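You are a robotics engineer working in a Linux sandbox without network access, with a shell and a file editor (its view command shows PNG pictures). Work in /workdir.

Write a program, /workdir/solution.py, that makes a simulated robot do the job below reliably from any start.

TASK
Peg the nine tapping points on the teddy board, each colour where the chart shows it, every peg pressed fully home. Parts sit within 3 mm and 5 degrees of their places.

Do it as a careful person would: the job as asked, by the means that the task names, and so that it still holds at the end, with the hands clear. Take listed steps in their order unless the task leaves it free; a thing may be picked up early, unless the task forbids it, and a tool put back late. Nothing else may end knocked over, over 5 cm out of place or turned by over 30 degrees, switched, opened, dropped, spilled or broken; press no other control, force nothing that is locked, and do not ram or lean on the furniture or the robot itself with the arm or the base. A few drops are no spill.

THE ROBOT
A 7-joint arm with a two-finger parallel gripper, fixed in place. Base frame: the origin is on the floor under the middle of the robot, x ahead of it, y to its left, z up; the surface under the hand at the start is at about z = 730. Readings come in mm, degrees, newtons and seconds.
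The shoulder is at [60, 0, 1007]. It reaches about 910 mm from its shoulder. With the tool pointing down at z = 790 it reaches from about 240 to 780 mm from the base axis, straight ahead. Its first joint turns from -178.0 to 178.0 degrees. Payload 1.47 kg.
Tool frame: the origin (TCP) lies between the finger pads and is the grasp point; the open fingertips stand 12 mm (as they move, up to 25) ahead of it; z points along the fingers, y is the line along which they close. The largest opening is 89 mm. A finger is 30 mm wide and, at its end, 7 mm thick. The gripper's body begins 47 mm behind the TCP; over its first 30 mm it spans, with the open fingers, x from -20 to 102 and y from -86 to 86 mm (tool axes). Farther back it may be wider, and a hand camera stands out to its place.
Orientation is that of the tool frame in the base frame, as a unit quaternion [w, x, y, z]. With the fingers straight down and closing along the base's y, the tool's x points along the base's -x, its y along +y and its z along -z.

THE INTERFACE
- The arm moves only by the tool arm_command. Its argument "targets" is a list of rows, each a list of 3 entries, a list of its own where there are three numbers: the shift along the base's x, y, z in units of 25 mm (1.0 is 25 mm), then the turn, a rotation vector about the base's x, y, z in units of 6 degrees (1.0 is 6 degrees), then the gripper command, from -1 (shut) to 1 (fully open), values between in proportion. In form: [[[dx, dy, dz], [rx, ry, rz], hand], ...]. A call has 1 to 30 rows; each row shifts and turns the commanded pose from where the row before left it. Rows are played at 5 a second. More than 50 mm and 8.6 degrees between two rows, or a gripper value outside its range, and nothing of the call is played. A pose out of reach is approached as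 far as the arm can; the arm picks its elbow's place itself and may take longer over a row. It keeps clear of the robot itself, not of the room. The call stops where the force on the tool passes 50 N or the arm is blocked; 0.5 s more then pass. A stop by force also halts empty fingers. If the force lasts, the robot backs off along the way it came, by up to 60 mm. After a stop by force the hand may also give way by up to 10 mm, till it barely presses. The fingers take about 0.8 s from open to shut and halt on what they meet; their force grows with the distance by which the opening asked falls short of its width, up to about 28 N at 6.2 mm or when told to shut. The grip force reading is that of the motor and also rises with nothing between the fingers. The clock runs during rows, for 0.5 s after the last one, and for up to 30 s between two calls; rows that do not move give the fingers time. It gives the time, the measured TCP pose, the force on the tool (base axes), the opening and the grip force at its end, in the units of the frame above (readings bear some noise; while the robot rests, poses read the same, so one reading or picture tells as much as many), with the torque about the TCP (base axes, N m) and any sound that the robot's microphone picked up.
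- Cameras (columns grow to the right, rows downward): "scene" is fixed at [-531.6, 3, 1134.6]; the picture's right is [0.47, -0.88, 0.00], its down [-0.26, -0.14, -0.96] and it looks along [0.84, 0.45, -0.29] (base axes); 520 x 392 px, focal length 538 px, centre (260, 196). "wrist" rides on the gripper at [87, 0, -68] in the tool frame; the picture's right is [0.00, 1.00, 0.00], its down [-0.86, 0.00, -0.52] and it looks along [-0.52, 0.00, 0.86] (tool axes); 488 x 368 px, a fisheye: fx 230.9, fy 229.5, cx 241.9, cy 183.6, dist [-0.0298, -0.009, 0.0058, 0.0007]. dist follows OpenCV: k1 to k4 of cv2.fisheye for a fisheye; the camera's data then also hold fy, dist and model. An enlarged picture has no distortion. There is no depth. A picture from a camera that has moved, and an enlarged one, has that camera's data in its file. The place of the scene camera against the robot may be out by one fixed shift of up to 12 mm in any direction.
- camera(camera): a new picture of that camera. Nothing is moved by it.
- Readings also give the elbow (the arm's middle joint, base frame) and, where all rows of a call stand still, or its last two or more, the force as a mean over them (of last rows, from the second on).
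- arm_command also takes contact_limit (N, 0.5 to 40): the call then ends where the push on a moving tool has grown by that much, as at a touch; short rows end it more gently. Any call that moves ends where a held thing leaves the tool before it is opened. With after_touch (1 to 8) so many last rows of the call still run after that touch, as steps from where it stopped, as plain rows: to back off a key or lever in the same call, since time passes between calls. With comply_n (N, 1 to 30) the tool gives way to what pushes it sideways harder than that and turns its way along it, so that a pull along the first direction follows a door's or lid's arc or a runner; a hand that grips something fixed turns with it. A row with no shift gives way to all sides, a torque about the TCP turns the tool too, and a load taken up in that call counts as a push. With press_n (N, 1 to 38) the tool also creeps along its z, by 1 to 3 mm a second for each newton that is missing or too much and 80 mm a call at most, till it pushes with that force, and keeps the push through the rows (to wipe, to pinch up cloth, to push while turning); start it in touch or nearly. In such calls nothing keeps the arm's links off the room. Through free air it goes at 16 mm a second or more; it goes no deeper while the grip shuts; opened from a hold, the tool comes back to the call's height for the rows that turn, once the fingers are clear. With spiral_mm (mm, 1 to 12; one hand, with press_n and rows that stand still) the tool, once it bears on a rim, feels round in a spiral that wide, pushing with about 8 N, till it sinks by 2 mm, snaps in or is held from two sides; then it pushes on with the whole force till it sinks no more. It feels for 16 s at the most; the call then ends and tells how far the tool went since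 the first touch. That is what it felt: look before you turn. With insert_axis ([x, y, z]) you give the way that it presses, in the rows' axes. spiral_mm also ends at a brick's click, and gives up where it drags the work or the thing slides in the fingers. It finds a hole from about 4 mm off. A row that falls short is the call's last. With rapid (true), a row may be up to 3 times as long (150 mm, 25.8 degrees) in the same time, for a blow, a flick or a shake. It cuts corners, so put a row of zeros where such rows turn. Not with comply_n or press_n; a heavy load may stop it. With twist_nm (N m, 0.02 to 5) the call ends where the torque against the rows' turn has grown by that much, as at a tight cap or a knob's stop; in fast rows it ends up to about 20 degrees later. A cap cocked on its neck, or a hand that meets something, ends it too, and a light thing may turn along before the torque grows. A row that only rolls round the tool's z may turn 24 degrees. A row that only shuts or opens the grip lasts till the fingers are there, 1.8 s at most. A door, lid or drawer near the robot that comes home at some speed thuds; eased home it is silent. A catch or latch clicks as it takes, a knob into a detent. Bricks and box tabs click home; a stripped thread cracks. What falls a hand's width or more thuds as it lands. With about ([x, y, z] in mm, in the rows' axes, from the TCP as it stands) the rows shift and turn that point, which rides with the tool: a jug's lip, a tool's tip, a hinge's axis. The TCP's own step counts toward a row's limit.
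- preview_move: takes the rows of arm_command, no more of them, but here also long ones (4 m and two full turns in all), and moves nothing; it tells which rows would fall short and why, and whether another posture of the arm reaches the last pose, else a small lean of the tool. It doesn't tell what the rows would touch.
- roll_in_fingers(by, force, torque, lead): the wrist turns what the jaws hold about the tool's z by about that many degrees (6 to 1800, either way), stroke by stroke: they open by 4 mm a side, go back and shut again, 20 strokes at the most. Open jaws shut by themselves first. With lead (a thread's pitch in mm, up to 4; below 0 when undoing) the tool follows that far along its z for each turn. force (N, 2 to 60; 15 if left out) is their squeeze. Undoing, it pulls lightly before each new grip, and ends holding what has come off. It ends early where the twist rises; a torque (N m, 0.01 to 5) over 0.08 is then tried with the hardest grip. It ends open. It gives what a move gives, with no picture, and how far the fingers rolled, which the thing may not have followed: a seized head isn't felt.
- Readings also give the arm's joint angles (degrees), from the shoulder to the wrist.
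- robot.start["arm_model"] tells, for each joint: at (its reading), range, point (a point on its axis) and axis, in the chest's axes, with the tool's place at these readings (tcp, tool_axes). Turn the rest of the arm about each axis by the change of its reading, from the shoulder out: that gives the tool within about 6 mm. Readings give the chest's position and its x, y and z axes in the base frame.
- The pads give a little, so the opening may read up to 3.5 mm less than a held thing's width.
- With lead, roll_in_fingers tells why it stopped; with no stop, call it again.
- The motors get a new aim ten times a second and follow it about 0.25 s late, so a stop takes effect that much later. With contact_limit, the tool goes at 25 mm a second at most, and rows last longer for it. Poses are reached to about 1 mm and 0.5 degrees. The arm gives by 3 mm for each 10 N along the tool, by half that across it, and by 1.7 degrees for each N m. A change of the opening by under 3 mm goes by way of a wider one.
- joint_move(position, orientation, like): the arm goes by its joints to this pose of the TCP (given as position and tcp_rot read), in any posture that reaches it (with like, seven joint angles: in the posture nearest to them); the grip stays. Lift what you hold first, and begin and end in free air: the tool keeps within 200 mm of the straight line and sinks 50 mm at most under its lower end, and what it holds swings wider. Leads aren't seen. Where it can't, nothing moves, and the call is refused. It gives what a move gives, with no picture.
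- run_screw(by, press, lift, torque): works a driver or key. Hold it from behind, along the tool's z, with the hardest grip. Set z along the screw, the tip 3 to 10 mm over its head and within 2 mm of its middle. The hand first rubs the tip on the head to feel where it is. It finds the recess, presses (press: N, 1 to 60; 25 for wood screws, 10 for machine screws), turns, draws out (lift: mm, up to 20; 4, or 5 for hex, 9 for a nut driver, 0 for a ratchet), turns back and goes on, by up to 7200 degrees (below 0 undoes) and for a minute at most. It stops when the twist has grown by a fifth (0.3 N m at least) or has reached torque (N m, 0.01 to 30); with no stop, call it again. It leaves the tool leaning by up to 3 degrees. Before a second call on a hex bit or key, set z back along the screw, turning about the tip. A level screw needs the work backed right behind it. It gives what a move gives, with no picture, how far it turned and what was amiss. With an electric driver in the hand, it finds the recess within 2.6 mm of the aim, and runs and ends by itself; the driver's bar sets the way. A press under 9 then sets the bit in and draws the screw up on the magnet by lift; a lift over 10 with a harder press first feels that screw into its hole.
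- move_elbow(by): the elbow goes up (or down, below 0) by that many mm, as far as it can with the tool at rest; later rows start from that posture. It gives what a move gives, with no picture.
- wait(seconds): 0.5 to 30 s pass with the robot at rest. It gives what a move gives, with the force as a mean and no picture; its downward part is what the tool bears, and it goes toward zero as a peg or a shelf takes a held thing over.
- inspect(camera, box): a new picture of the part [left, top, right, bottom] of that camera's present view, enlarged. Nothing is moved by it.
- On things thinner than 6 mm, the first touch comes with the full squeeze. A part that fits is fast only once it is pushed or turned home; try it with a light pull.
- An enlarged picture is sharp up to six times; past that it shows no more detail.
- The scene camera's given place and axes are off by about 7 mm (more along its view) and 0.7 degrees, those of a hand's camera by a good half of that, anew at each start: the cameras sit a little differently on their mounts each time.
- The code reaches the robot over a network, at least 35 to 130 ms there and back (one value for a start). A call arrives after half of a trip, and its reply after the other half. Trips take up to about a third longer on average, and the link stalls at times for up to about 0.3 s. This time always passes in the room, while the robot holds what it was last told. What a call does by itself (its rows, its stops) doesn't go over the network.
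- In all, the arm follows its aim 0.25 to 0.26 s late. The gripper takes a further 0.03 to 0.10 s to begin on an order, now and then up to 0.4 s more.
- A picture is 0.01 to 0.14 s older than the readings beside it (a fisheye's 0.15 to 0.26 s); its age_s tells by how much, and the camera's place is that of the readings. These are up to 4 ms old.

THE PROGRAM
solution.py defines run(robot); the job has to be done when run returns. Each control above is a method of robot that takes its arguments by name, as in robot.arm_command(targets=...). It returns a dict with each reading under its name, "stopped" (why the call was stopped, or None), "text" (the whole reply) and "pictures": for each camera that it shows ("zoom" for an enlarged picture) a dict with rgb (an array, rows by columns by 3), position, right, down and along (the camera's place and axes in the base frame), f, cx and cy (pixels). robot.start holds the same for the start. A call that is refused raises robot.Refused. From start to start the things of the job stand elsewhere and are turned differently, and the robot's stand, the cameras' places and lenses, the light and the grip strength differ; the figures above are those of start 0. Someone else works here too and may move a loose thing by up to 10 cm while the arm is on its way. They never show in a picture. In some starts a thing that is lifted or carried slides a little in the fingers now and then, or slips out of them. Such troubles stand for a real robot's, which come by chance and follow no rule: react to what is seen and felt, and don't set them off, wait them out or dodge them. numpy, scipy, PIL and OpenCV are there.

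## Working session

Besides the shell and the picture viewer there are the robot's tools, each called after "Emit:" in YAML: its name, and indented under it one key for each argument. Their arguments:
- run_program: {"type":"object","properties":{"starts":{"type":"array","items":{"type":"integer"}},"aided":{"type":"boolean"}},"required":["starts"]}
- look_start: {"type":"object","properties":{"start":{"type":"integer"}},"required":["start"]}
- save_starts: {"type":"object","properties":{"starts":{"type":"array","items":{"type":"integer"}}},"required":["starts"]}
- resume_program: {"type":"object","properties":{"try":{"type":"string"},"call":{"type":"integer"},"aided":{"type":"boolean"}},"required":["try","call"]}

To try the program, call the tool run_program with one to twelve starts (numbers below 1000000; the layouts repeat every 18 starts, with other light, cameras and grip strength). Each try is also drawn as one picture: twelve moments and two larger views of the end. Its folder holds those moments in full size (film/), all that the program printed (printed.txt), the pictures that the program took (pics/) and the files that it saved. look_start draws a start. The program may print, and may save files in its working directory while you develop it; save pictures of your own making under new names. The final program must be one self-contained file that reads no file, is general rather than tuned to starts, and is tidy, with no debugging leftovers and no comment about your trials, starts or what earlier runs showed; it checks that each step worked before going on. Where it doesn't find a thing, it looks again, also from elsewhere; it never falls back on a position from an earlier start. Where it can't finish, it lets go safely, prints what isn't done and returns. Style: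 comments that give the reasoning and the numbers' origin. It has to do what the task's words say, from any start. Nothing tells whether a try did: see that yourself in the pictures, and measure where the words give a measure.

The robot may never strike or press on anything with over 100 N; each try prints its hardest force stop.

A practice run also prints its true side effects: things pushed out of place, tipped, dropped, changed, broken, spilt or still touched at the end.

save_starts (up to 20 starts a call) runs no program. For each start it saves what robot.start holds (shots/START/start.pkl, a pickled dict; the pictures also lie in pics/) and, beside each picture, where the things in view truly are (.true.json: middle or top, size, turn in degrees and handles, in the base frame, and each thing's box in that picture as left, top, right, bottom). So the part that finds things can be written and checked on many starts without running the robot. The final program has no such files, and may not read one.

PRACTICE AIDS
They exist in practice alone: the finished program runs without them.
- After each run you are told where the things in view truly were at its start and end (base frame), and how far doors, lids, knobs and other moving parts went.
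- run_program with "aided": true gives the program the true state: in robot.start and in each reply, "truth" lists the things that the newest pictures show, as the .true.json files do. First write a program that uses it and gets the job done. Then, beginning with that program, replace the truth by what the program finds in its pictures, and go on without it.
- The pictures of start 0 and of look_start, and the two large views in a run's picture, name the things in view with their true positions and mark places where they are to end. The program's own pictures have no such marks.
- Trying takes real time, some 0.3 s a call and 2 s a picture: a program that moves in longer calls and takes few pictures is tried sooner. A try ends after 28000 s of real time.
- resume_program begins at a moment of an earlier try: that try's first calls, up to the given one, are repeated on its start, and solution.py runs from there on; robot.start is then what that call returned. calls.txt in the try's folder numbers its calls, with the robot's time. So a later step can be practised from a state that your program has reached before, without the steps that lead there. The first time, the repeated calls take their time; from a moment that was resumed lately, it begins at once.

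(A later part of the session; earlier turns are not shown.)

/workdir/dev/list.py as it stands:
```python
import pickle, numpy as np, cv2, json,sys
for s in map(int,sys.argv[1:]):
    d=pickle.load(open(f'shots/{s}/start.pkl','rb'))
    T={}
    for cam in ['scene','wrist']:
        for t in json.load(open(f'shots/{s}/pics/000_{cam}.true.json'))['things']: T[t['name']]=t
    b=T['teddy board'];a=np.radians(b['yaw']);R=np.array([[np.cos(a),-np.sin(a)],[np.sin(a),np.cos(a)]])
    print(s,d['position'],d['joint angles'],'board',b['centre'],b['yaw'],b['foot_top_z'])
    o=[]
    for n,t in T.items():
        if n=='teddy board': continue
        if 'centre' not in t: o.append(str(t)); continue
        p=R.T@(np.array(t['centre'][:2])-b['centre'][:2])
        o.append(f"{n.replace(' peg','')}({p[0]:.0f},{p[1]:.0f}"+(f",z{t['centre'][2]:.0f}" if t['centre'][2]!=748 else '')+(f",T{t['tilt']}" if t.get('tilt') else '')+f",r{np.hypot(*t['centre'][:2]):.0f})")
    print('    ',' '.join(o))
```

```bash
cd /workdir; python3 -c "
import cv2,numpy as np
a=cv2.imread('runs/002_start17/pics/000_scene.png');b=cv2.imread('runs/002_start17/pics/000_wrist.png')
b=cv2.copyMakeBorder(b,0,24,0,0,0)
cv2.imwrite('dev/t.png',cv2.resize(np.hstack([a,b]),None,fx=1.8,fy=1.8,interpolation=cv2.INTER_CUBIC))
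"; cat shots/3/pics/000_wrist.true.json | python3 -m json.tool | tr -d ' \n' | cut -c1-4000; echo; cat shots/9/pics/000_wrist.true.json | tr '}' '\n' | tail -5;  cat shots/9/pics/000_scene.true.json | tr '}' '\n' | tail -5
```

```text
{"time_s":0.0,"things":[{"name":"teddyboard","centre":[250.0,460.0,743.0],"size":[220.0,300.0,27.0],"yaw":0.0,"tilt":0,"foot_top_z":[730.0,757.0],"box":[223,-46,446,109]},{"name":"redpeg","centre":[494.0,407.0,748.0],"size":[18.0,18.0,36.0],"yaw":-136.0,"tilt":0,"foot_top_z":[730.0,765.0],"box":[282,149,293,164]},{"name":"orangepeg","centre":[50.0,316.0,748.0],"size":[18.0,18.0,36.0],"yaw":169.0,"tilt":0,"foot_top_z":[730.0,765.0]},{"name":"yellowpeg","centre":[471.0,374.0,739.0],"size":[18.0,18.0,36.0],"yaw":85.0,"tilt":90,"foot_top_z":[728.0,749.0],"box":[262,131,274,152]},{"name":"greenpeg","centre":[103.0,623.0,748.0],"size":[18.0,18.0,36.0],"yaw":142.0,"tilt":0,"foot_top_z":[730.0,765.0],"box":[386,-38,421,-9]},{"name":"bluepeg","centre":[115.0,429.0,748.0],"size":[18.0,18.0,36.0],"yaw":-103.0,"tilt":0,"foot_top_z":[730.0,765.0],"box":[295,-59,318,-42]},{"name":"purplepeg","centre":[491.0,640.0,748.0],"size":[18.0,18.0,36.0],"yaw":26.0,"tilt":0,"foot_top_z":[730.0,765.0],"box":[388,153,400,166]},{"name":"pinkpeg","centre":[497.0,491.0,748.0],"size":[18.0,18.0,36.0],"yaw":37.0,"tilt":0,"foot_top_z":[730.0,765.0],"box":[326,152,337,166]},{"name":"whitepeg","centre":[24.0,409.0,748.0],"size":[18.0,18.0,36.0],"yaw":69.0,"tilt":0,"foot_top_z":[730.0,765.0]},{"name":"blackpeg","centre":[25.0,540.0,748.0],"size":[18.0,18.0,36.0],"yaw":137.0,"tilt":0,"foot_top_z":[730.0,765.0]},{"name":"pegstrip","centre":[409.0,489.0,740.0],"size":[44.0,230.0,20.0],"yaw":-1.0,"tilt":0,"foot_top_z":[730.0,750.0],"box":[267,92,393,131]},{"name":"flashcards","centre":[565.0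,395.0,738.0],"size":[56.0,86.0,17.0],"yaw":6.0,"tilt":0,"foot_top_z":[730.0,747.0],"box":[253,170,300,204]},{"name":"pocketpad","centre":[570.0,500.0,739.0],"size":[52.0,52.0,18.0],"yaw":-180.0,"tilt":0,"foot_top_z":[730.0,748.0],"box":[313,176,339,200]},{"name":"mailerleftinnerwall","centre":[671.0,413.0,731.0],"handles":[[648.0,413.0,731.0]],"moves":"turns","axis":[0.0,1.0,0.0],"pivot":[702.0,413.0,731.0],"now":0.0,"shut_open":[90.0,0.0],"box":[252,213,306,236]},{"name":"balmtin","centre":[575.0,585.0,739.0],"size":[48.0,48.0,18.0],"yaw":0.0,"tilt":0,"foot_top_z":[730.0,747.0],"box":[350,180,372,202]},{"name":"mailerleftwalltop","centre":[705.0,413.0,731.0],"moves":"turns","axis":[0.0,1.0,0.0],"pivot":[709.0,413.0,731.0],"now":0.0,"shut_open":[90.0,0.0],"box":[252,235,302,239]}]}

, {"name": "black peg", "centre": [247.0, 637.0, 748.0], "size": [18.0, 18.0, 36.0], "yaw": -127.0, "tilt": 0, "foot_top_z": [730.0, 765.0], "box": [350, 121, 365, 134]
, {"name": "peg strip", "centre": [178.0, 480.0, 740.0], "size": [44.0, 230.0, 20.0], "yaw": 0.0, "tilt": 0, "foot_top_z": [730.0, 750.0], "box": [186, 65, 344, 98]
, {"name": "peg strip", "centre": [522.0, 480.0, 740.0], "size": [44.0, 230.0, 20.0], "yaw": 0.0, "tilt": 0, "foot_top_z": [730.0, 750.0], "box": [204, 232, 311, 253]
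, {"name": "points chart", "centre": [363.0, 798.0, 863.0], "size": [420.0, 193.0, 265.0], "yaw": 7.0, "tilt": 0, "foot_top_z": [730.0, 995.0], "box": [335, 65, 486, 352]
]
, {"name": "black peg", "centre": [247.0, 637.0, 748.0], "size": [18.0, 18.0, 36.0], "yaw": -127.0, "tilt": 0, "foot_top_z": [730.0, 765.0], "box": [305, 202, 313, 214]
, {"name": "peg strip", "centre": [178.0, 480.0, 740.0], "size": [44.0, 230.0, 20.0], "yaw": 0.0, "tilt": 0, "foot_top_z": [730.0, 750.0], "box": [175, 202, 279, 241]
, {"name": "peg strip", "centre": [522.0, 480.0, 740.0], "size": [44.0, 230.0, 20.0], "yaw": 0.0, "tilt": 0, "foot_top_z": [730.0, 750.0], "box": [286, 258, 409, 324]
, {"name": "points chart", "centre": [363.0, 798.0, 863.0], "size": [420.0, 193.0, 265.0], "yaw": 7.0, "tilt": 0, "foot_top_z": [730.0, 995.0], "box": [298, 79, 520, 263]
]
```

View /workdir/dev/t.png

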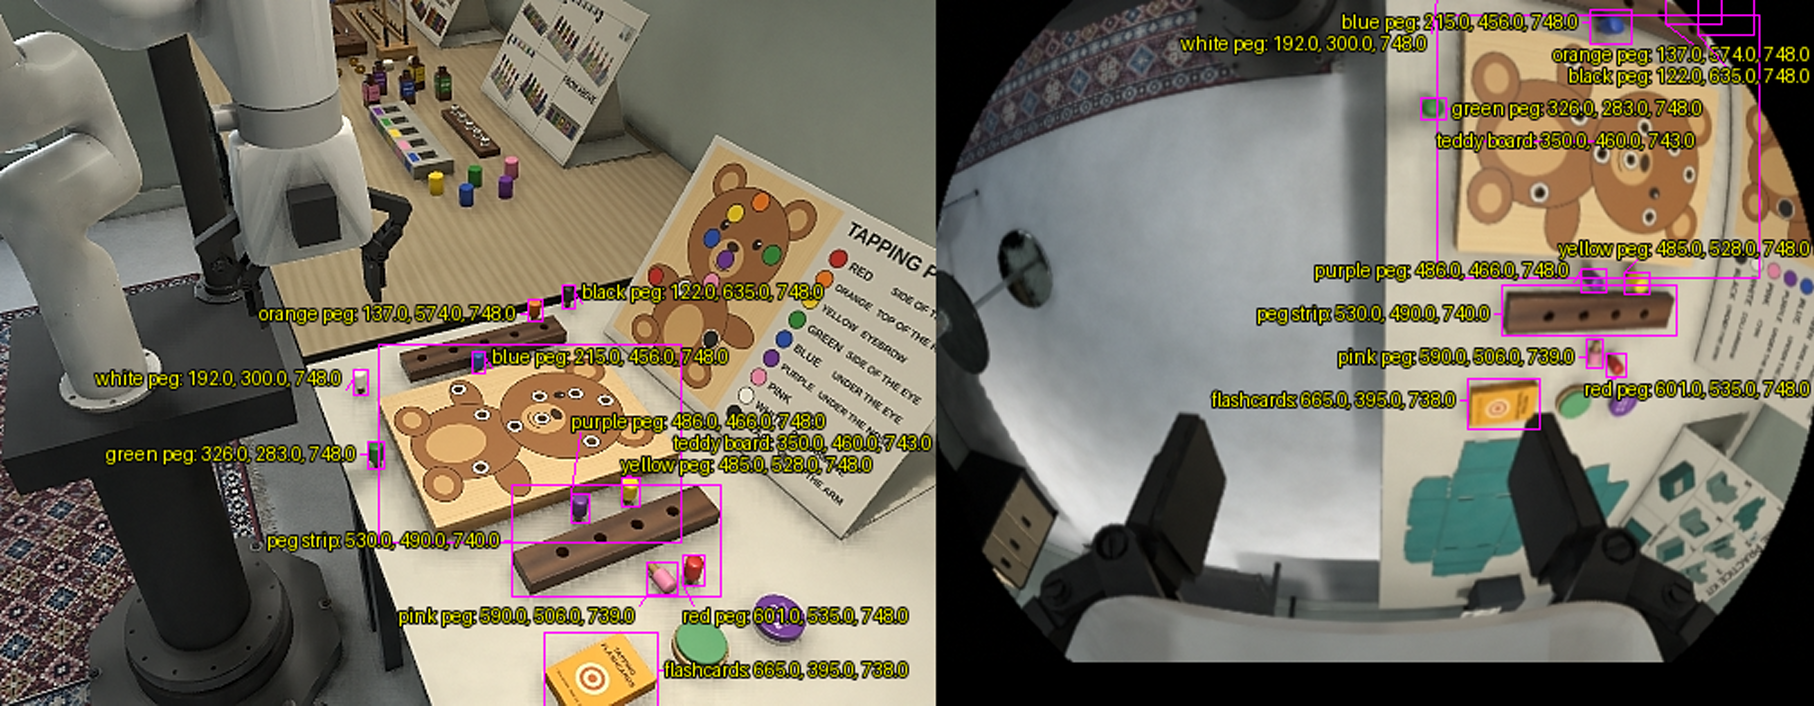

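Emit:
save_starts:
  starts: [18,19,20,21,22,23,24,25,26,27,28,29,30,31,32,33,34,35,52,49]

```text
shots/18: start.pkl, pics/000_scene.true.json, pics/000_wrist.true.json
shots/19: start.pkl, pics/000_scene.true.json, pics/000_wrist.true.json
shots/20: start.pkl, pics/000_scene.true.json, pics/000_wrist.true.json
shots/21: start.pkl, pics/000_scene.true.json, pics/000_wrist.true.json
shots/22: start.pkl, pics/000_scene.true.json, pics/000_wrist.true.json
shots/23: start.pkl, pics/000_scene.true.json, pics/000_wrist.true.json
shots/24: start.pkl, pics/000_scene.true.json, pics/000_wrist.true.json
shots/25: start.pkl, pics/000_scene.true.json, pics/000_wrist.true.json
shots/26: start.pkl, pics/000_scene.true.json, pics/000_wrist.true.json
shots/27: start.pkl, pics/000_scene.true.json, pics/000_wrist.true.json
shots/28: start.pkl, pics/000_scene.true.json, pics/000_wrist.true.json
shots/29: start.pkl, pics/000_scene.true.json, pics/000_wrist.true.json
shots/30: start.pkl, pics/000_scene.true.json, pics/000_wrist.true.json
shots/31: start.pkl, pics/000_scene.true.json, pics/000_wrist.true.json
shots/32: start.pkl, pics/000_scene.true.json, pics/000_wrist.true.json
shots/33: start.pkl, pics/000_scene.true.json, pics/000_wrist.true.json
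shots/34: start.pkl, pics/000_scene.true.json, pics/000_wrist.true.json
shots/35: start.pkl, pics/000_scene.true.json, pics/000_wrist.true.json
shots/52: start.pkl, pics/000_scene.true.json, pics/000_wrist.true.json
shots/49: start.pkl, pics/000_scene.true.json, pics/000_wrist.true.json
```

```bash
cd /workdir; python3 dev/list.py 18 19 21 29 31 49 34 52 35 | cut -c1-420
```

```text
18 [271.5, 452.5, 1006.7] [64.8, 4.4, 0.2, 105.2, 0.0, 70.5, -115.0] board [250.0, 510.0, 743.0] 0.0 [730.0, 757.0]
     red(253,178,r852) orange(-170,-169,r350) yellow(228,-168,r588) green(-223,-61,r450) blue(-190,-123,r392) purple(136,52,r682) pink(264,73,r777) white(-188,173,r686) black(-128,188,r709) peg strip(-172,20,z740,r536) flashcards(315,-65,z738,r719) pocket pad(320,40,z739,r792) points chart(96,315,z863,r895) balm tin(325,125,z739,r857)
19 [397.3, 237.3, 1082.6] [46.4, -13.0, -9.8, 111.5, -2.2, 81.4, -142.9] board [710.0, 100.0, 743.0] -90.0 [730.0, 757.0]
     red(257,-78,r651) orange(-186,-162,r618) yellow(144,-8,z753,T3,r703) green(-145,-132,r628) blue(-137,-56,r696) purple(147,-113,r599) pink(155,-164,r549) white(-225,-61,r726) black(-142,150,r893)
21 [195.8, 427.1, 1011.1] [69.8, -5.5, 2.5, 115.8, 0.3, 69.8, -107.8] board [250.0, 460.0, 743.0] 0.0 [730.0, 757.0]
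     red(244,-53,r640) orange(-200,-144,r320) yellow(221,-86,z739,T90,r601) green(-147,163,r631) blue(-135,-31,r444) purple(241,180,r807) pink(247,31,r699) white(-226,-51,r410) black(-225,80,r541) peg strip(159,29,z740,r637) points chart(-6,320,z863,r817)
29 [396.1, 358.2, 1064.1] [45.5, 2.3, 1.4, 98.3, -0.1, 79.4, -133.1] board [350.0, 560.0, 743.0] 0.0 [730.0, 757.0]
     red(158,-154,r650) orange(-164,-158,r443) yellow(217,-51,r762) green(-134,180,r771) blue(-224,84,r656) purple(225,57,z739,T90,r843) pink(246,39,r845) white(-224,-171,r409) black(-129,-18,z739,T90,r585) peg strip(-172,20,z740,r607) flashcards(315,-65,z738,r829)
31 [487.1, 218.9, 976.5] [17.6, 1.7, 9.7, 113.5, -0.3, 64.9, -152.6] board [400.0, 460.0, 743.0] 0.0 [730.0, 757.0]
     red(163,-160,r638) orange(-126,14,z747,T37,r547) yellow(212,67,r808) green(-221,-105,r398) blue(-76,-188,r423) purple(249,-79,r753) pink(155,151,r825) white(-209,-24,r476) black(-169,-139,r395) peg strip(-162,20,z740,r536) flashcards(315,-65,z738,r817) pocket pad(320,40,z739,r877)
49 [118.9, 473.4, 1040.0] [82.5, -0.4, 0.4, 105.4, 0.0, 75.0, -97.1] board [400.0, 460.0, 743.0] 0.0 [730.0, 757.0]
     red(163,-160,r638) orange(-126,14,z747,T37,r547) yellow(212,67,r808) green(-221,-105,r398) blue(-76,-188,r423) purple(249,-79,r753) pink(155,151,r825) white(-209,-24,r476) black(-169,-139,r395) peg strip(-162,20,z740,r536)
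34 [30.1, 524.8, 1065.3] [93.2, 9.3, 0.2, 89.4, 0.0, 81.2, -86.6] board [350.0, 460.0, 743.0] 0.0 [730.0, 757.0]
     red(236,-102,r687) orange(-161,-119,r390) yellow(231,50,r773) green(64,192,r772) blue(-141,0,r505) purple(135,184,r806) pink(163,-146,r601) white(-256,104,z738,T121,r572) black(-193,-169,r331) peg strip(-172,20,z740,r512)
52 [407.5, 225.0, 1056.0] [52.0, -13.3, -17.0, 115.6, -4.0, 77.1, -143.6] board [350.0, 460.0, 743.0] 0.0 [730.0, 757.0]
     red(236,-101,r687) orange(-161,-119,r390) yellow(231,50,r773) green(64,192,r772) blue(-141,1,r506) purple(135,184,r806) pink(163,-146,r601) white(-256,104,z738,T121,r572) black(-193,-169,r331) peg strip(172,20,z740,r709) flashcards(315,-65,z738,r773)
35 [-54.0, 494.7, 1030.2] [102.9, 5.6, 0.2, 99.8, 0.0, 74.6, -77.0] board [350.0, 460.0, 743.0] 0.0 [730.0, 757.0]
     red(251,75,r805) orange(-213,114,r590) yellow(135,68,r717) green(-24,-177,r432) blue(-135,-4,r504) purple(136,6,r673) pink(240,46,z739,T90,r777) white(-158,-160,r356) black(-228,175,r647) peg strip(-172,20,z740,r512)
```

```bash
cd /workdir; cat > dev/base.py <<'E'
import numpy as np, cv2, pickle, time
from scipy.spatial.transform import Rotation as Rot
def qR(q): return Rot.from_quat([q[1],q[2],q[3],q[0]]).as_matrix()
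def Rz(d): return Rot.from_euler('z',d,degrees=True).as_matrix()
def Ry(d): return Rot.from_euler('y',d,degrees=True).as_matrix()
def Rx(d): return Rot.from_euler('x',d,degrees=True).as_matrix()
DOWN=np.diag([-1.,1,-1])
class A:
    def __init__(s,robot):
        s.r=robot; s.last=robot.start; s.g=1.0; s.log=[]
    @property
    def p(s): return np.array(s.last['position'],float)
    @property
    def R(s): return qR(s.last['tcp_rot'])
    def move(s,p=None,R=None,g=None,step=40,rstep=8,still=1,verbose=True,**kw):
        p=s.p if p is None else np.array(p,float); R=s.R if R is None else R
        if g is not None: s.g=g
        d=p-s.p; rv=np.degrees(Rot.from_matrix(R@s.R.T).as_rotvec())
        n=int(max(1,np.ceil(np.linalg.norm(d)/step),np.ceil(np.linalg.norm(rv)/rstep)))
        rows=[[list(d/n/25),list(rv/n/6),s.g]]*n+[[[0,0,0],[0,0,0],s.g]]*still
        for i in range(0,len(rows),30):
            s.last=s.r.arm_command(targets=rows[i:i+30],**kw)
            if s.last['stopped']: break
        if verbose: print('move t=%.1f'%s.last['time_s'],'err',np.round(s.p-p,2),'rot %.2f'%np.degrees(Rot.from_matrix(R@s.R.T).magnitude()),'F',s.last['contact_force'],'gap',s.last['finger_gap'],s.last['finger_force'],s.last['stopped'],list(s.last.get('pictures',{})))
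        return s.last
    def shot(s,name,cam='wrist',box=None):
        o=s.r.camera(camera=cam) if box is None else s.r.inspect(camera=cam,box=list(box))
        pic=list(o['pictures'].values())[0]
        s.log.append(dict(name=name,pic=pic,p=s.p,R=s.R,gap=s.last['finger_gap'],truth=o.get('truth'),q=s.last['joint angles']))
        return pic
    def save(s): pickle.dump(s.log,open('log.pkl','wb'))
def project(pic,P):
    P=np.asarray(P,float)-pic['position']
    x,y,z=P@pic['right'],P@pic['down'],P@pic['along']
    if pic.get('model')=='fisheye':
        r=np.hypot(x,y)+1e-9; t=np.arctan2(r,z); k=pic['dist']
        td=t*(1+k[0]*t**2+k[1]*t**4+k[2]*t**6+k[3]*t**8)
        return np.stack([pic['cx']+pic['f']*td*x/r,pic['cy']+pic['fy']*td*y/r],-1)
    return np.stack([pic['cx']+pic['f']*x/z,pic['cy']+pic['f']*y/z],-1)
def box_at(pic,P,w):
    u,v=project(pic,P); h=w*368/488
    return [u-w/2,v-h/2,u+w/2,v+h/2]
E
cat > dev/ex1.py <<'E'
def run(robot):
    a=A(robot)
    T={t['name']:t for t in robot.start['truth']} if isinstance(robot.start['truth'],list) else None
    b=np.array(T['teddy board']['centre']); b[2]=757
    R=Rz(90)@DOWN
    a.move(b+[0,20,200],R)
    print(a.last['text']); print(a.last.keys())
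    pic=a.shot('board')
    z=a.shot('boardzoom',box=[122,30,366,214]); print({k:(v.shape if k=='rgb' else v) for k,v in z.items()})
    a.shot('chartzoom',box=[122,184,366,368])
    for g in (0.5,0,-0.3,-0.6,-1):
        a.move(g=g,still=5)
        a.shot('g%.1f'%g)
    print(a.last['text'])
    a.move(b+[0,0,120],R,g=1)
    pic=a.shot('board2')
    for dx in (-55,55):
        for dy in (-100,0,100):
            z=a.shot('z',box=box_at(pic,b+[dx,dy,0],170))
    sc=a.shot('scene','scene')
    for yaw in (90,0):
        for g in (1,-0.3,-0.6):
            a.move(b+[0,0,120],Rz(yaw+27)@DOWN,g=g,still=5)
            u,v=project(sc,a.p+[0,0,50])
            a.shot('hand',cam='scene',box=[u-130,v-98,u+130,v+98])
    print(robot.preview_move(targets=[[[12,12,-3],[0,0,0],1]])['text'])
    a.save()
E
cat dev/base.py dev/ex1.py > solution.py
```

```text
(no output)
```

Emit:
run_program:
  starts: [17]
  aided: true

```text
start 17: the program crashed; ended at 17 s after 17 calls; force stops 0; side effects: none; picture: runs/004_start17/film.png
truly, at the start (base frame, mm): teddy board middle [350.0, 460.0, 743.0], turned 0.0 degrees; red peg middle [601.0, 535.0, 748.0], turned 26.0 degrees; orange peg middle [137.0, 574.0, 748.0], turned -23.0 degrees; yellow peg middle [485.0, 528.0, 748.0], turned 123.0 degrees; green peg middle [326.0, 283.0, 748.0], turned 167.0 degrees; blue peg middle [215.0, 456.0, 748.0], turned -154.0 degrees; purple peg middle [486.0, 466.0, 748.0], turned -116.0 degrees; pink peg middle [590.0, 506.0, 739.0], turned -82.0 degrees; white peg middle [192.0, 300.0, 748.0], turned -127.0 degrees; black peg middle [122.0, 635.0, 748.0], turned 123.0 degrees; peg strip middle [530.0, 490.0, 740.0], turned 2.0 degrees; flashcards middle [665.0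, 395.0, 738.0], turned 6.0 degrees
truly, at the end (base frame, mm): teddy board middle [350.0, 460.0, 743.0], turned 0.0 degrees; red peg middle [601.0, 535.0, 748.0], turned 26.0 degrees; orange peg middle [137.0, 574.0, 748.0], turned -23.0 degrees; yellow peg middle [485.0, 528.0, 748.0], turned 123.0 degrees; green peg middle [326.0, 283.0, 748.0], turned 167.0 degrees; blue peg middle [215.0, 456.0, 748.0], turned -154.0 degrees; purple peg middle [486.0, 466.0, 748.0], turned -116.0 degrees; pink peg middle [590.0, 506.0, 739.0], turned -82.0 degrees; white peg middle [192.0, 300.0, 748.0], turned -127.0 degrees; black peg middle [122.0, 635.0, 748.0], turned 123.0 degrees; peg strip middle [178.0, 480.0, 740.0], turned 0.0 degrees; peg strip middle [530.0, 490.0, 740.0], turned 2.0 degrees; points chart middle [395.0, 777.0, 863.0], turned 8.0 degrees; flashcards middle [665.0, 395.0, 738.0], turned 6.0 degrees; pocket pad middle [670.0, 500.0, 739.0], turned -180.0 degrees; balm tin middle [675.0, 585.0, 739.0], turned 0.0 degrees
.0
finger_force: 0.0
joint angles: [1.9, 62.4, 94.4, 90.7, -62.3, 93.6, -175.4]
elbow: [315.4, 61.6, 1145.3]
joints allow a turn about the tool's z of: [360.0, 0.0]
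chest position: [-0.0, -0.2, 1006.8]
chest axes: [[1.0, 0.0, 0.0], [0.0, 1.0, 0.0], [0.0, 0.0, 1.0]]
dict_keys(['stopped', 'text', 'time_s', 'position', 'tcp_rot', 'contact_force', 'torque', 'finger_gap', 'finger_force', 'joint angles', 'elbow', "joints allow a turn about the tool's z of", 'chest position', 'chest axes', 'truth', 'pictures'])
{'position': array([ 350.3,  394.3, 1024.6]), 'right': array([-1.e+00,  0.e+00, -1.e-04]), 'down': array([0.    , 0.8569, 0.5154]), 'along': array([ 1.000e-04,  5.154e-01, -8.569e-01]), 'f': 328.9, 'cx': 238.3, 'cy': 374.6, 'age_s': 0.228, 'rgb': (488, 488, 3)}
move t=6.8 err [-0.1 -0.3  0. ] rot 0.00 F [0.2, 0.0, 0.7] gap 66.9 0.0 None []
move t=9.1 err [0. 0. 0.] rot 0.00 F [-0.6, -1.0, 0.1] gap 44.7 0.1 None []
move t=11.2 err [0. 0. 0.] rot 0.00 F [0.0, 0.4, -0.1] gap 30.8 0.0 None []
move t=13.3 err [0. 0. 0.] rot 0.00 F [0.0, -0.3, -0.3] gap 17.9 0.1 None []
move t=15.5 err [0. 0. 0.] rot 0.00 F [-0.5, -0.3, -0.6] gap 0.1 22.8 None []
time_s: 15.5
position: [351.0, 480.3, 956.7]
tcp_rot: [0.0, 0.707, -0.707, 0.0]
contact_force: [-0.5, -0.3, -0.6]
mean force: [0.06, -0.16, 0.05]
torque: [0.0, -0.01, 0.03]
finger_gap: 0.1
finger_force: 22.8
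joint angles: [1.9, 62.3, 94.3, 90.7, -62.2, 93.5, -175.4]
elbow: [316.0, 61.8, 1145.1]
joints allow a turn about the tool's z of: [360.0, 0.0]
chest position: [-0.0, -0.2, 1006.8]
chest axes: [[1.0, 0.0, 0.0], [0.0, 1.0, 0.0], [0.0, 0.0, 1.0]]
move t=17.0 err [-1.1  0.9 -0.3] rot 0.33 F [0.2, -0.5, -0.4] gap 89.0 0.1 None []
Traceback (most recent call last):
  File "solution.py", line 61, in run
    z=a.shot('z',box=box_at(pic,b+[dx,dy,0],170))
  File "solution.py", line 27, in shot
    o=s.r.camera(camera=cam) if box is None else s.r.inspect(camera=cam,box=list(box))
                                                 ~~~~~~~~~~~^^^^^^^^^^^^^^^^^^^^^^^^^^
Refused: -16.159689887086756 is not a number from 0 to 368
```

```bash
cd /workdir; ls runs/004_start17 runs/004_start17/pics; cat runs/004_start17/calls.txt | cut -c1-200; head -c 1500 runs/004_start17/printed.txt
```

```text
runs/004_start17:
calls.txt
film
film.png
pics
printed.txt
solution.py

runs/004_start17/pics:
000_scene.json
000_scene.png
000_wrist.json
000_wrist.png
002_wrist.json
002_wrist.png
003_zoom.json
003_zoom.png
004_zoom.json
004_zoom.png
007_wrist.json
007_wrist.png
009_wrist.json
009_wrist.png
011_wrist.json
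011_wrist.png
014_wrist.json
014_wrist.png
016_wrist.json
016_wrist.png
018_wrist.json
018_wrist.png
1 4.3 s arm_command
2 4.4 s camera
3 4.5 s inspect
4 4.6 s inspect
5 6.8 s arm_command
6 6.9 s camera
7 9.1 s arm_command
8 9.2 s camera
9 11.2 s arm_command
10 11.3 s camera
11 13.3 s arm_command
12 13.5 s camera
13 15.5 s arm_command
14 15.6 s camera
15 17.0 s arm_command
16 17.1 s camera
move t=4.3 err [ 1.1  0.6 -0.3] rot 0.00 F [0.7, -0.8, 0.1] gap 89.0 0.0 None []
time_s: 4.3
position: [351.1, 480.6, 956.7]
tcp_rot: [0.0, 0.707, -0.707, 0.0]
contact_force: [0.7, -0.8, 0.1]
torque: [-0.01, -0.02, -0.01]
finger_gap: 89.0
finger_force: 0.0
joint angles: [1.9, 62.4, 94.4, 90.7, -62.3, 93.6, -175.4]
elbow: [315.4, 61.6, 1145.3]
joints allow a turn about the tool's z of: [360.0, 0.0]
chest position: [-0.0, -0.2, 1006.8]
chest axes: [[1.0, 0.0, 0.0], [0.0, 1.0, 0.0], [0.0, 0.0, 1.0]]
dict_keys(['stopped', 'text', 'time_s', 'position', 'tcp_rot', 'contact_force', 'torque', 'finger_gap', 'finger_force', 'joint angles', 'elbow', "joints allow a turn about the tool's z of", 'chest position', 'chest axes', 'truth', 'pictures'])
{'position': array([ 350.3,  394.3, 1024.6]), 'right': array([-1.e+00,  0.e+00, -1.e-04]), 'down': array([0.    , 0.8569, 0.5154]), 'along': array([ 1.000e-04,  5.154e-01, -8.569e-01]), 'f': 328.9, 'cx': 238.3, 'cy': 374.6, 'age_s': 0.228, 'rgb': (488, 488, 3)}
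move t=6.8 err [-0.1 -0.3  0. ] rot 0.00 F [0.2, 0.0, 0.7] gap 66.9 0.0 None []
move t=9.1 err [0. 0. 0.] rot 0.00 F [-0.6, -1.0, 0.1] gap 44.7 0.1 None []
move t=11.2 err [0. 0. 0.] rot 0.00 F [0.0, 0.4, -0.1] gap 30.8 0.0 None []
move t=13.3 err [0. 0. 0.] rot 0.00 F [0.0, -0.3, -0.3] gap 17.9 0.1 None []
move t=15.5 err [0. 0. 0.] rot 0.00 F [-0.5, -0.3, -0.6] gap 0.1 22.8 None []
time_s: 15.5
position: [351.0, 480.3, 956.7]
tcp_rot: [0.0, 0.707, -0.707, 0.0]
contact_force: [-0.5, -0.
```

```bash
cd /workdir; cat > dev/mont.py <<'E'
import sys,cv2,numpy as np
def mont(ims,cols,out,size=None,labels=None):
    if size: ims=[cv2.resize(i,None,fx=size/max(i.shape[:2]),fy=size/max(i.shape[:2]),interpolation=cv2.INTER_AREA if size<max(i.shape[:2]) else cv2.INTER_CUBIC) for i in ims]
    H=max(i.shape[0] for i in ims);W=max(i.shape[1] for i in ims)
    rows=(len(ims)+cols-1)//cols
    M=np.zeros((H*rows,W*cols,3),np.uint8)
    for k,i in enumerate(ims):
        r,c=divmod(k,cols);M[r*H:r*H+i.shape[0],c*W:c*W+i.shape[1]]=i if i.ndim==3 else i[...,None]
        if labels: cv2.putText(M,str(labels[k]),(c*W+3,r*H+14),0,0.45,(0,0,0),3); cv2.putText(M,str(labels[k]),(c*W+3,r*H+14),0,0.45,(0,255,255),1)
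    cv2.imwrite(out,M)
if __name__=='__main__':
    cols=int(sys.argv[1]);size=int(sys.argv[2]);fs=sys.argv[3:]
    mont([cv2.imread(f) for f in fs],cols,'/workdir/dev/t.png',size or None,[f.split('/')[-1][:-4] for f in fs])
E
cd runs/004_start17/pics; python3 /workdir/dev/mont.py 3 0 002_wrist.png 003_zoom.png 004_zoom.png 011_wrist.png 014_wrist.png 016_wrist.png; cat 003_zoom.json
```

```text
{"position": [350.3, 394.3, 1024.6], "right": [-1.0, 0.0, -0.0001], "down": [0.0, 0.8569, 0.5154], "along": [0.0001, 0.5154, -0.8569], "f": 328.9, "cx": 238.3, "cy": 374.6, "age_s": 0.228}
```

View /workdir/dev/t.png

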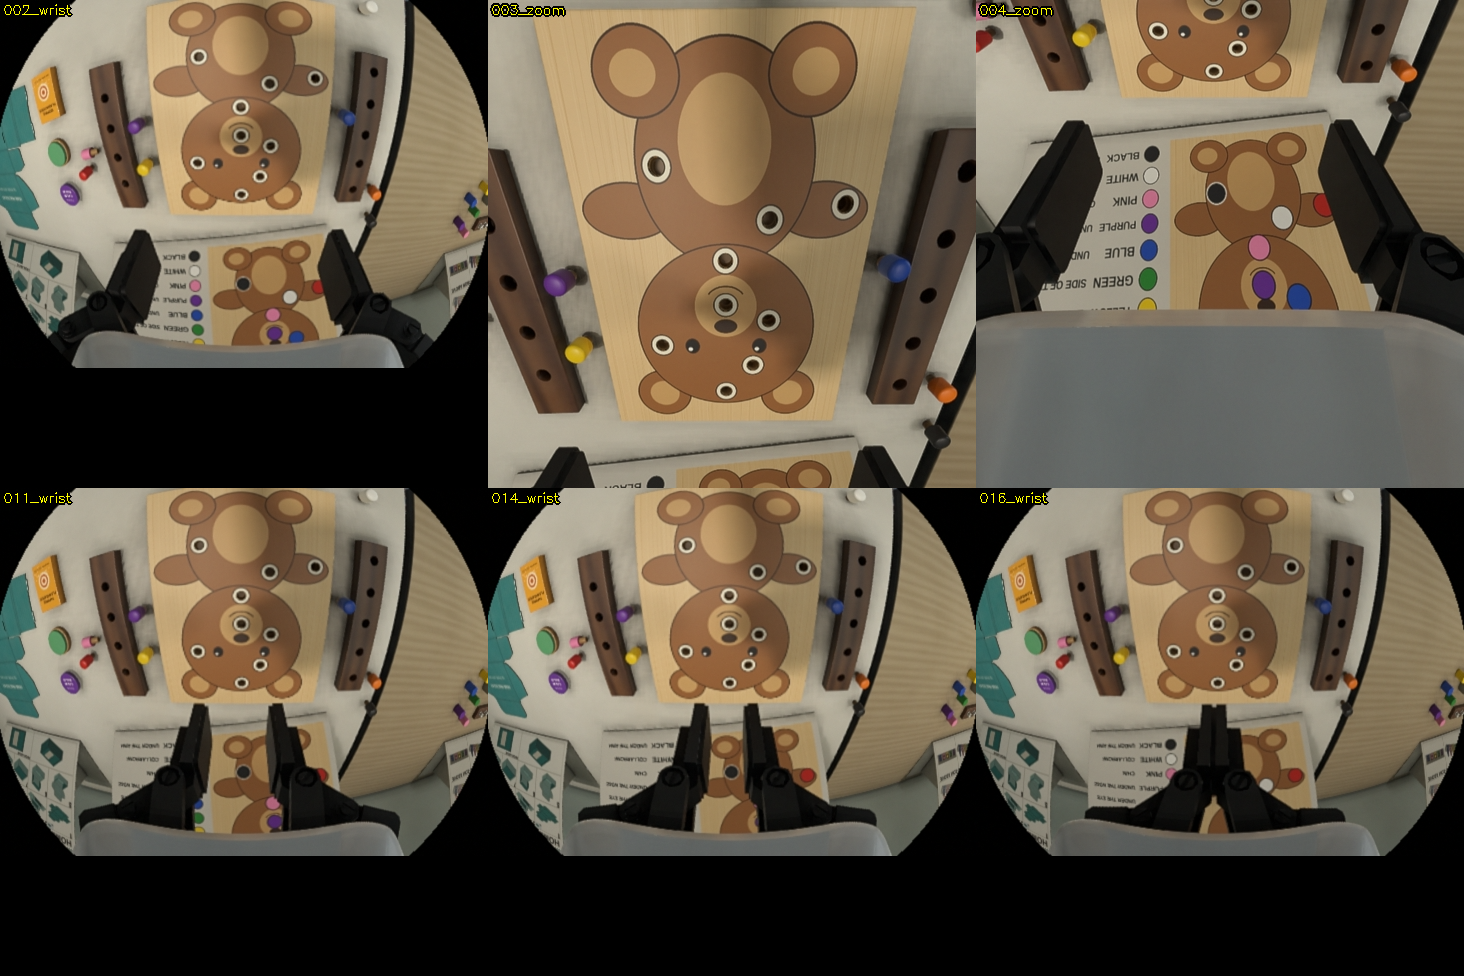

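```bash
cd /workdir; python3 - <<'E'
s=open('dev/base.py').read()
s=s.replace("""    u,v=project(pic,P); h=w*368/488
    return [u-w/2,v-h/2,u+w/2,v+h/2]""","""    u,v=project(pic,P); H,W=pic['rgb'].shape[:2]
    u=float(np.clip(u,w/2,W-w/2)); v=float(np.clip(v,w/2,H-w/2))
    return [u-w/2,v-w/2,u+w/2,v+w/2]
def quat(R):
    q=Rot.from_matrix(R).as_quat(); return [float(q[3]),float(q[0]),float(q[1]),float(q[2])]
def truth(o): return {t['name']:t for t in o['truth']}""")
open('dev/base.py','w').write(s)
E
cat > dev/ex2.py <<'E'
def run(robot):
    a=A(robot)
    sc=robot.start['pictures']['scene']
    C=sc['position']+sc['along']*520+sc['down']*70
    for name,R in (('front',np.stack([sc['along'],sc['right'],sc['down']],1)),('side',np.stack([-sc['right'],sc['along'],sc['down']],1))):
        R=Rot.from_matrix(R).as_matrix()
        a.move(C,R,g=1,still=3); a.move(C,R,still=3)
        print(a.last['joint angles'])
        for g in ((1,-0.1,-0.35,-0.6,-1) if name=='front' else (-0.6,)):
            a.move(g=g,still=5)
            a.shot(name,cam='scene',box=box_at(sc,a.p-R[:,2]*40,190))
        a.shot(name+'big',cam='scene',box=box_at(sc,a.p-R[:,2]*120,380))
    print(robot.preview_move(targets=[[[12,0,-3],[0,0,0],1],[[8,0,-3],[0,0,0],1]]))
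    a.save()
E
cat dev/base.py dev/ex2.py > solution.py
```

```text
(no output)
```

Emit:
run_program:
  starts: [1]
  aided: true

```text
start 1: the program ran to its end; ended at 21 s after 19 calls; force stops 0; side effects: none; picture: runs/005_start1/film.png
truly, at the start (base frame, mm): teddy board middle [710.0, 100.0, 743.0], turned -90.0 degrees; red peg middle [632.0, -157.0, 748.0], turned -97.0 degrees; orange peg middle [548.0, 286.0, 748.0], turned 36.0 degrees; yellow peg middle [702.0, -44.0, 753.0], turned -172.0 degrees; green peg middle [578.0, 245.0, 748.0], turned 112.0 degrees; blue peg middle [654.0, 237.0, 748.0], turned -15.0 degrees; purple peg middle [597.0, -47.0, 748.0], turned 72.0 degrees; pink peg middle [546.0, -55.0, 748.0], turned -129.0 degrees; white peg middle [649.0, 325.0, 748.0], turned -138.0 degrees; black peg middle [860.0, 242.0, 748.0], turned -95.0 degrees
truly, at the end (base frame, mm): teddy board middle [710.0, 100.0, 743.0], turned -90.0 degrees; orange peg middle [548.0, 286.0, 748.0], turned 36.0 degrees; yellow peg middle [702.0, -44.0, 753.0], turned -172.0 degrees; green peg middle [578.0, 245.0, 748.0], turned 112.0 degrees; blue peg middle [654.0, 237.0, 748.0], turned -15.0 degrees; white peg middle [649.0, 325.0, 748.0], turned -138.0 degrees; black peg middle [860.0, 242.0, 748.0], turned -95.0 degrees; peg strip middle [730.0, 272.0, 740.0], turned -90.0 degrees
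 0.3] gap 40.2 0.0 None []
move t=11.7 err [0. 0. 0.] rot 0.00 F [-0.3, 0.1, -0.4] gap 28.7 0.0 None []
move t=13.9 err [0. 0. 0.] rot 0.00 F [0.8, 0.5, -0.1] gap 17.9 0.0 None []
move t=16.1 err [0. 0. 0.] rot 0.00 F [0.9, -0.4, 0.4] gap 0.0 23.6 None []
move t=17.7 err [-49.91 -27.77  -1.93] rot 122.87 F [0.0, -0.4, 0.0] gap 88.2 0.0 None []
move t=18.6 err [-50.21 -27.37  -1.53] rot 122.31 F [-0.1, -0.9, 0.2] gap 88.2 0.0 None []
[158.9, -115.6, -44.0, 116.7, -89.0, 112.5, -175.6]
move t=21.0 err [-0.2  0.2  0.1] rot 0.15 F [0.4, -0.1, -0.2] gap 17.8 0.0 None []
{'stopped': None, 'text': 'would fall short: row 1, 2 (row 1: joint 2, 7 at its end (1 is at the shoulder); short by 306.0 mm and 1.0 degrees; no clear posture reaches the last pose from here)', 'would fall short': 'row 1, 2 (row 1: joint 2, 7 at its end (1 is at the shoulder); short by 306.0 mm and 1.0 degrees; no clear posture reaches the last pose from here)', 'truth': [{'name': 'teddy board', 'centre': [710.0, 100.0, 743.0], 'size': [220.0, 300.0, 27.0], 'yaw': -90.0, 'tilt': 0, 'foot_top_z': [730.0, 757.0]}, {'name': 'red peg', 'centre': [632.0, -157.0, 748.0], 'size': [18.0, 18.0, 36.0], 'yaw': -97.0, 'tilt': 0, 'foot_top_z': [730.0, 765.0]}, {'name': 'orange peg', 'centre': [548.0, 286.0, 748.0], 'size': [18.0, 18.0, 36.0], 'yaw': 36.0, 'tilt': 0, 'foot_top_z': [730.0, 765.0]}, {'name': 'yellow peg', 'centre': [702.0, -44.0, 753.0], 'size': [18.0, 18.0, 36.0], 'yaw': -172.0, 'tilt': 3, 'foot_top_z': [735.0, 772.0]}, {'name': 'green peg', 'centre': [578.0, 245.0, 748.0], 'size': [18.0, 18.0, 36.0], 'yaw': 112.0, 'tilt': 0, 'foot_top_z': [730.0, 765.0]}, {'name': 'blue peg', 'centre': [654.0, 237.0, 748.0], 'size': [18.0, 18.0, 36.0], 'yaw': -15.0, 'tilt': 0, 'foot_top_z': [730.0, 765.0]}, {'name': 'purple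 peg', 'centre': [597.0, -47.0, 748.0], 'size': [18.0, 18.0, 36.0], 'yaw': 72.0, 'tilt': 0, 'foot_top_z': [730.0, 765.0]}, {'name': 'pink peg', 'centre': [546.0, -55.0, 748.0], 'size': [18.0, 18.0, 36.0], 'yaw': -129.0, 'tilt': 0, 'foot_top_z': [730.0, 765.0]}, {'name': 'white peg', 'centre': [649.0, 325.0, 748.0], 'size': [18.0, 18.0, 36.0], 'yaw': -138.0, 'tilt': 0, 'foot_top_z': [730.0, 765.0]}, {'name': 'black peg', 'centre': [860.0, 242.0, 748.0], 'size': [18.0, 18.0, 36.0], 'yaw': -95.0, 'tilt': 0, 'foot_top_z': [730.0, 765.0]}, {'name': 'peg strip', 'centre': [730.0, 272.0, 740.0], 'size': [44.0, 230.0, 20.0], 'yaw': -90.0, 'tilt': 0, 'foot_top_z': [730.0, 750.0]}], 'pictures': {}}
```

```bash
cd /workdir; head -c 900 runs/005_start1/printed.txt; ls runs/005_start1; cat > dev/grid.py <<'E'
import pickle,sys,numpy as np,cv2
sys.path.insert(0,'dev')
from base import *; from mont import mont
L=pickle.load(open(sys.argv[1]+'/log.pkl','rb'))
ims=[]
for e in L:
    pic=e['pic'];R=e['R'];p=e['p']
    ax=1 if e['name'].startswith('front') else 0
    big='big' in e['name']
    s=1.25 if big else 2.5; W=200 if big else 100
    u=np.arange(-W,W,1/s); v=np.arange(-2*W+45,45,1/s)
    U,V=np.meshgrid(u,v)
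    P=p+U[...,None]*R[:,ax]+V[...,None]*R[:,2]
    m=project(pic,P).astype(np.float32)
    im=cv2.remap(pic['rgb'][:,:,::-1].copy(),m[...,0]-.5,m[...,1]-.5,cv2.INTER_LINEAR)
    im=(255*(im/255.)**0.6).astype(np.uint8)
    st=50 if big else 20
    for g in range(-400,400,st):
        x=int((g+W)*s); y=int((g+2*W-45)*s)
        c=(0,0,255) if g==0 else (0,200,255)
        im[::3,x:x+1]=c if 0<=x<im.shape[1] else im[::3,x:x+1]
        if 0<=y<im.shape[0]: im[y,::3]=c; cv2.putText(im,str(g),(0,y),0,0.35,(0,0,255),1)
    ims.append(im)
mont(ims[:6],3,'dev/t.png',labels=[e['name']+str(e['gap']) for e in L])
E
python3 dev/grid.py runs/005_start1
```

```text
move t=3.8 err [-48.21 -30.37  -1.63] rot 35.27 F [-0.3, -0.6, -0.7] gap 88.8 0.1 None []
move t=5.4 err [-49.01 -27.67  -2.43] rot 34.79 F [-0.3, 0.3, 0.1] gap 88.8 0.0 None []
[159.1, -115.5, -43.9, 116.3, -89.0, 112.8, -175.2]
move t=7.2 err [ 0.  -0.1 -0.1] rot 0.00 F [-0.5, 0.4, -0.2] gap 88.8 0.1 None []
move t=9.6 err [0. 0. 0.] rot 0.00 F [0.5, 0.4, 0.3] gap 40.2 0.0 None []
move t=11.7 err [0. 0. 0.] rot 0.00 F [-0.3, 0.1, -0.4] gap 28.7 0.0 None []
move t=13.9 err [0. 0. 0.] rot 0.00 F [0.8, 0.5, -0.1] gap 17.9 0.0 None []
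move t=16.1 err [0. 0. 0.] rot 0.00 F [0.9, -0.4, 0.4] gap 0.0 23.6 None []
move t=17.7 err [-49.91 -27.77  -1.93] rot 122.87 F [0.0, -0.4, 0.0] gap 88.2 0.0 None []
move t=18.6 err [-50.21 -27.37  -1.53] rot 122.31 F [-0.1, -0.9, 0.2] gap 88.2 0.0 None []
[158.9, -115.6, -44.0, 116.7, -89.0, 112.5, -175.6]
move t=21.0 err [-0.2  0.2  0.1] rot 0.15 F [0.4, -0calls.txt
film
film.png
log.pkl
pics
printed.txt
solution.py
```

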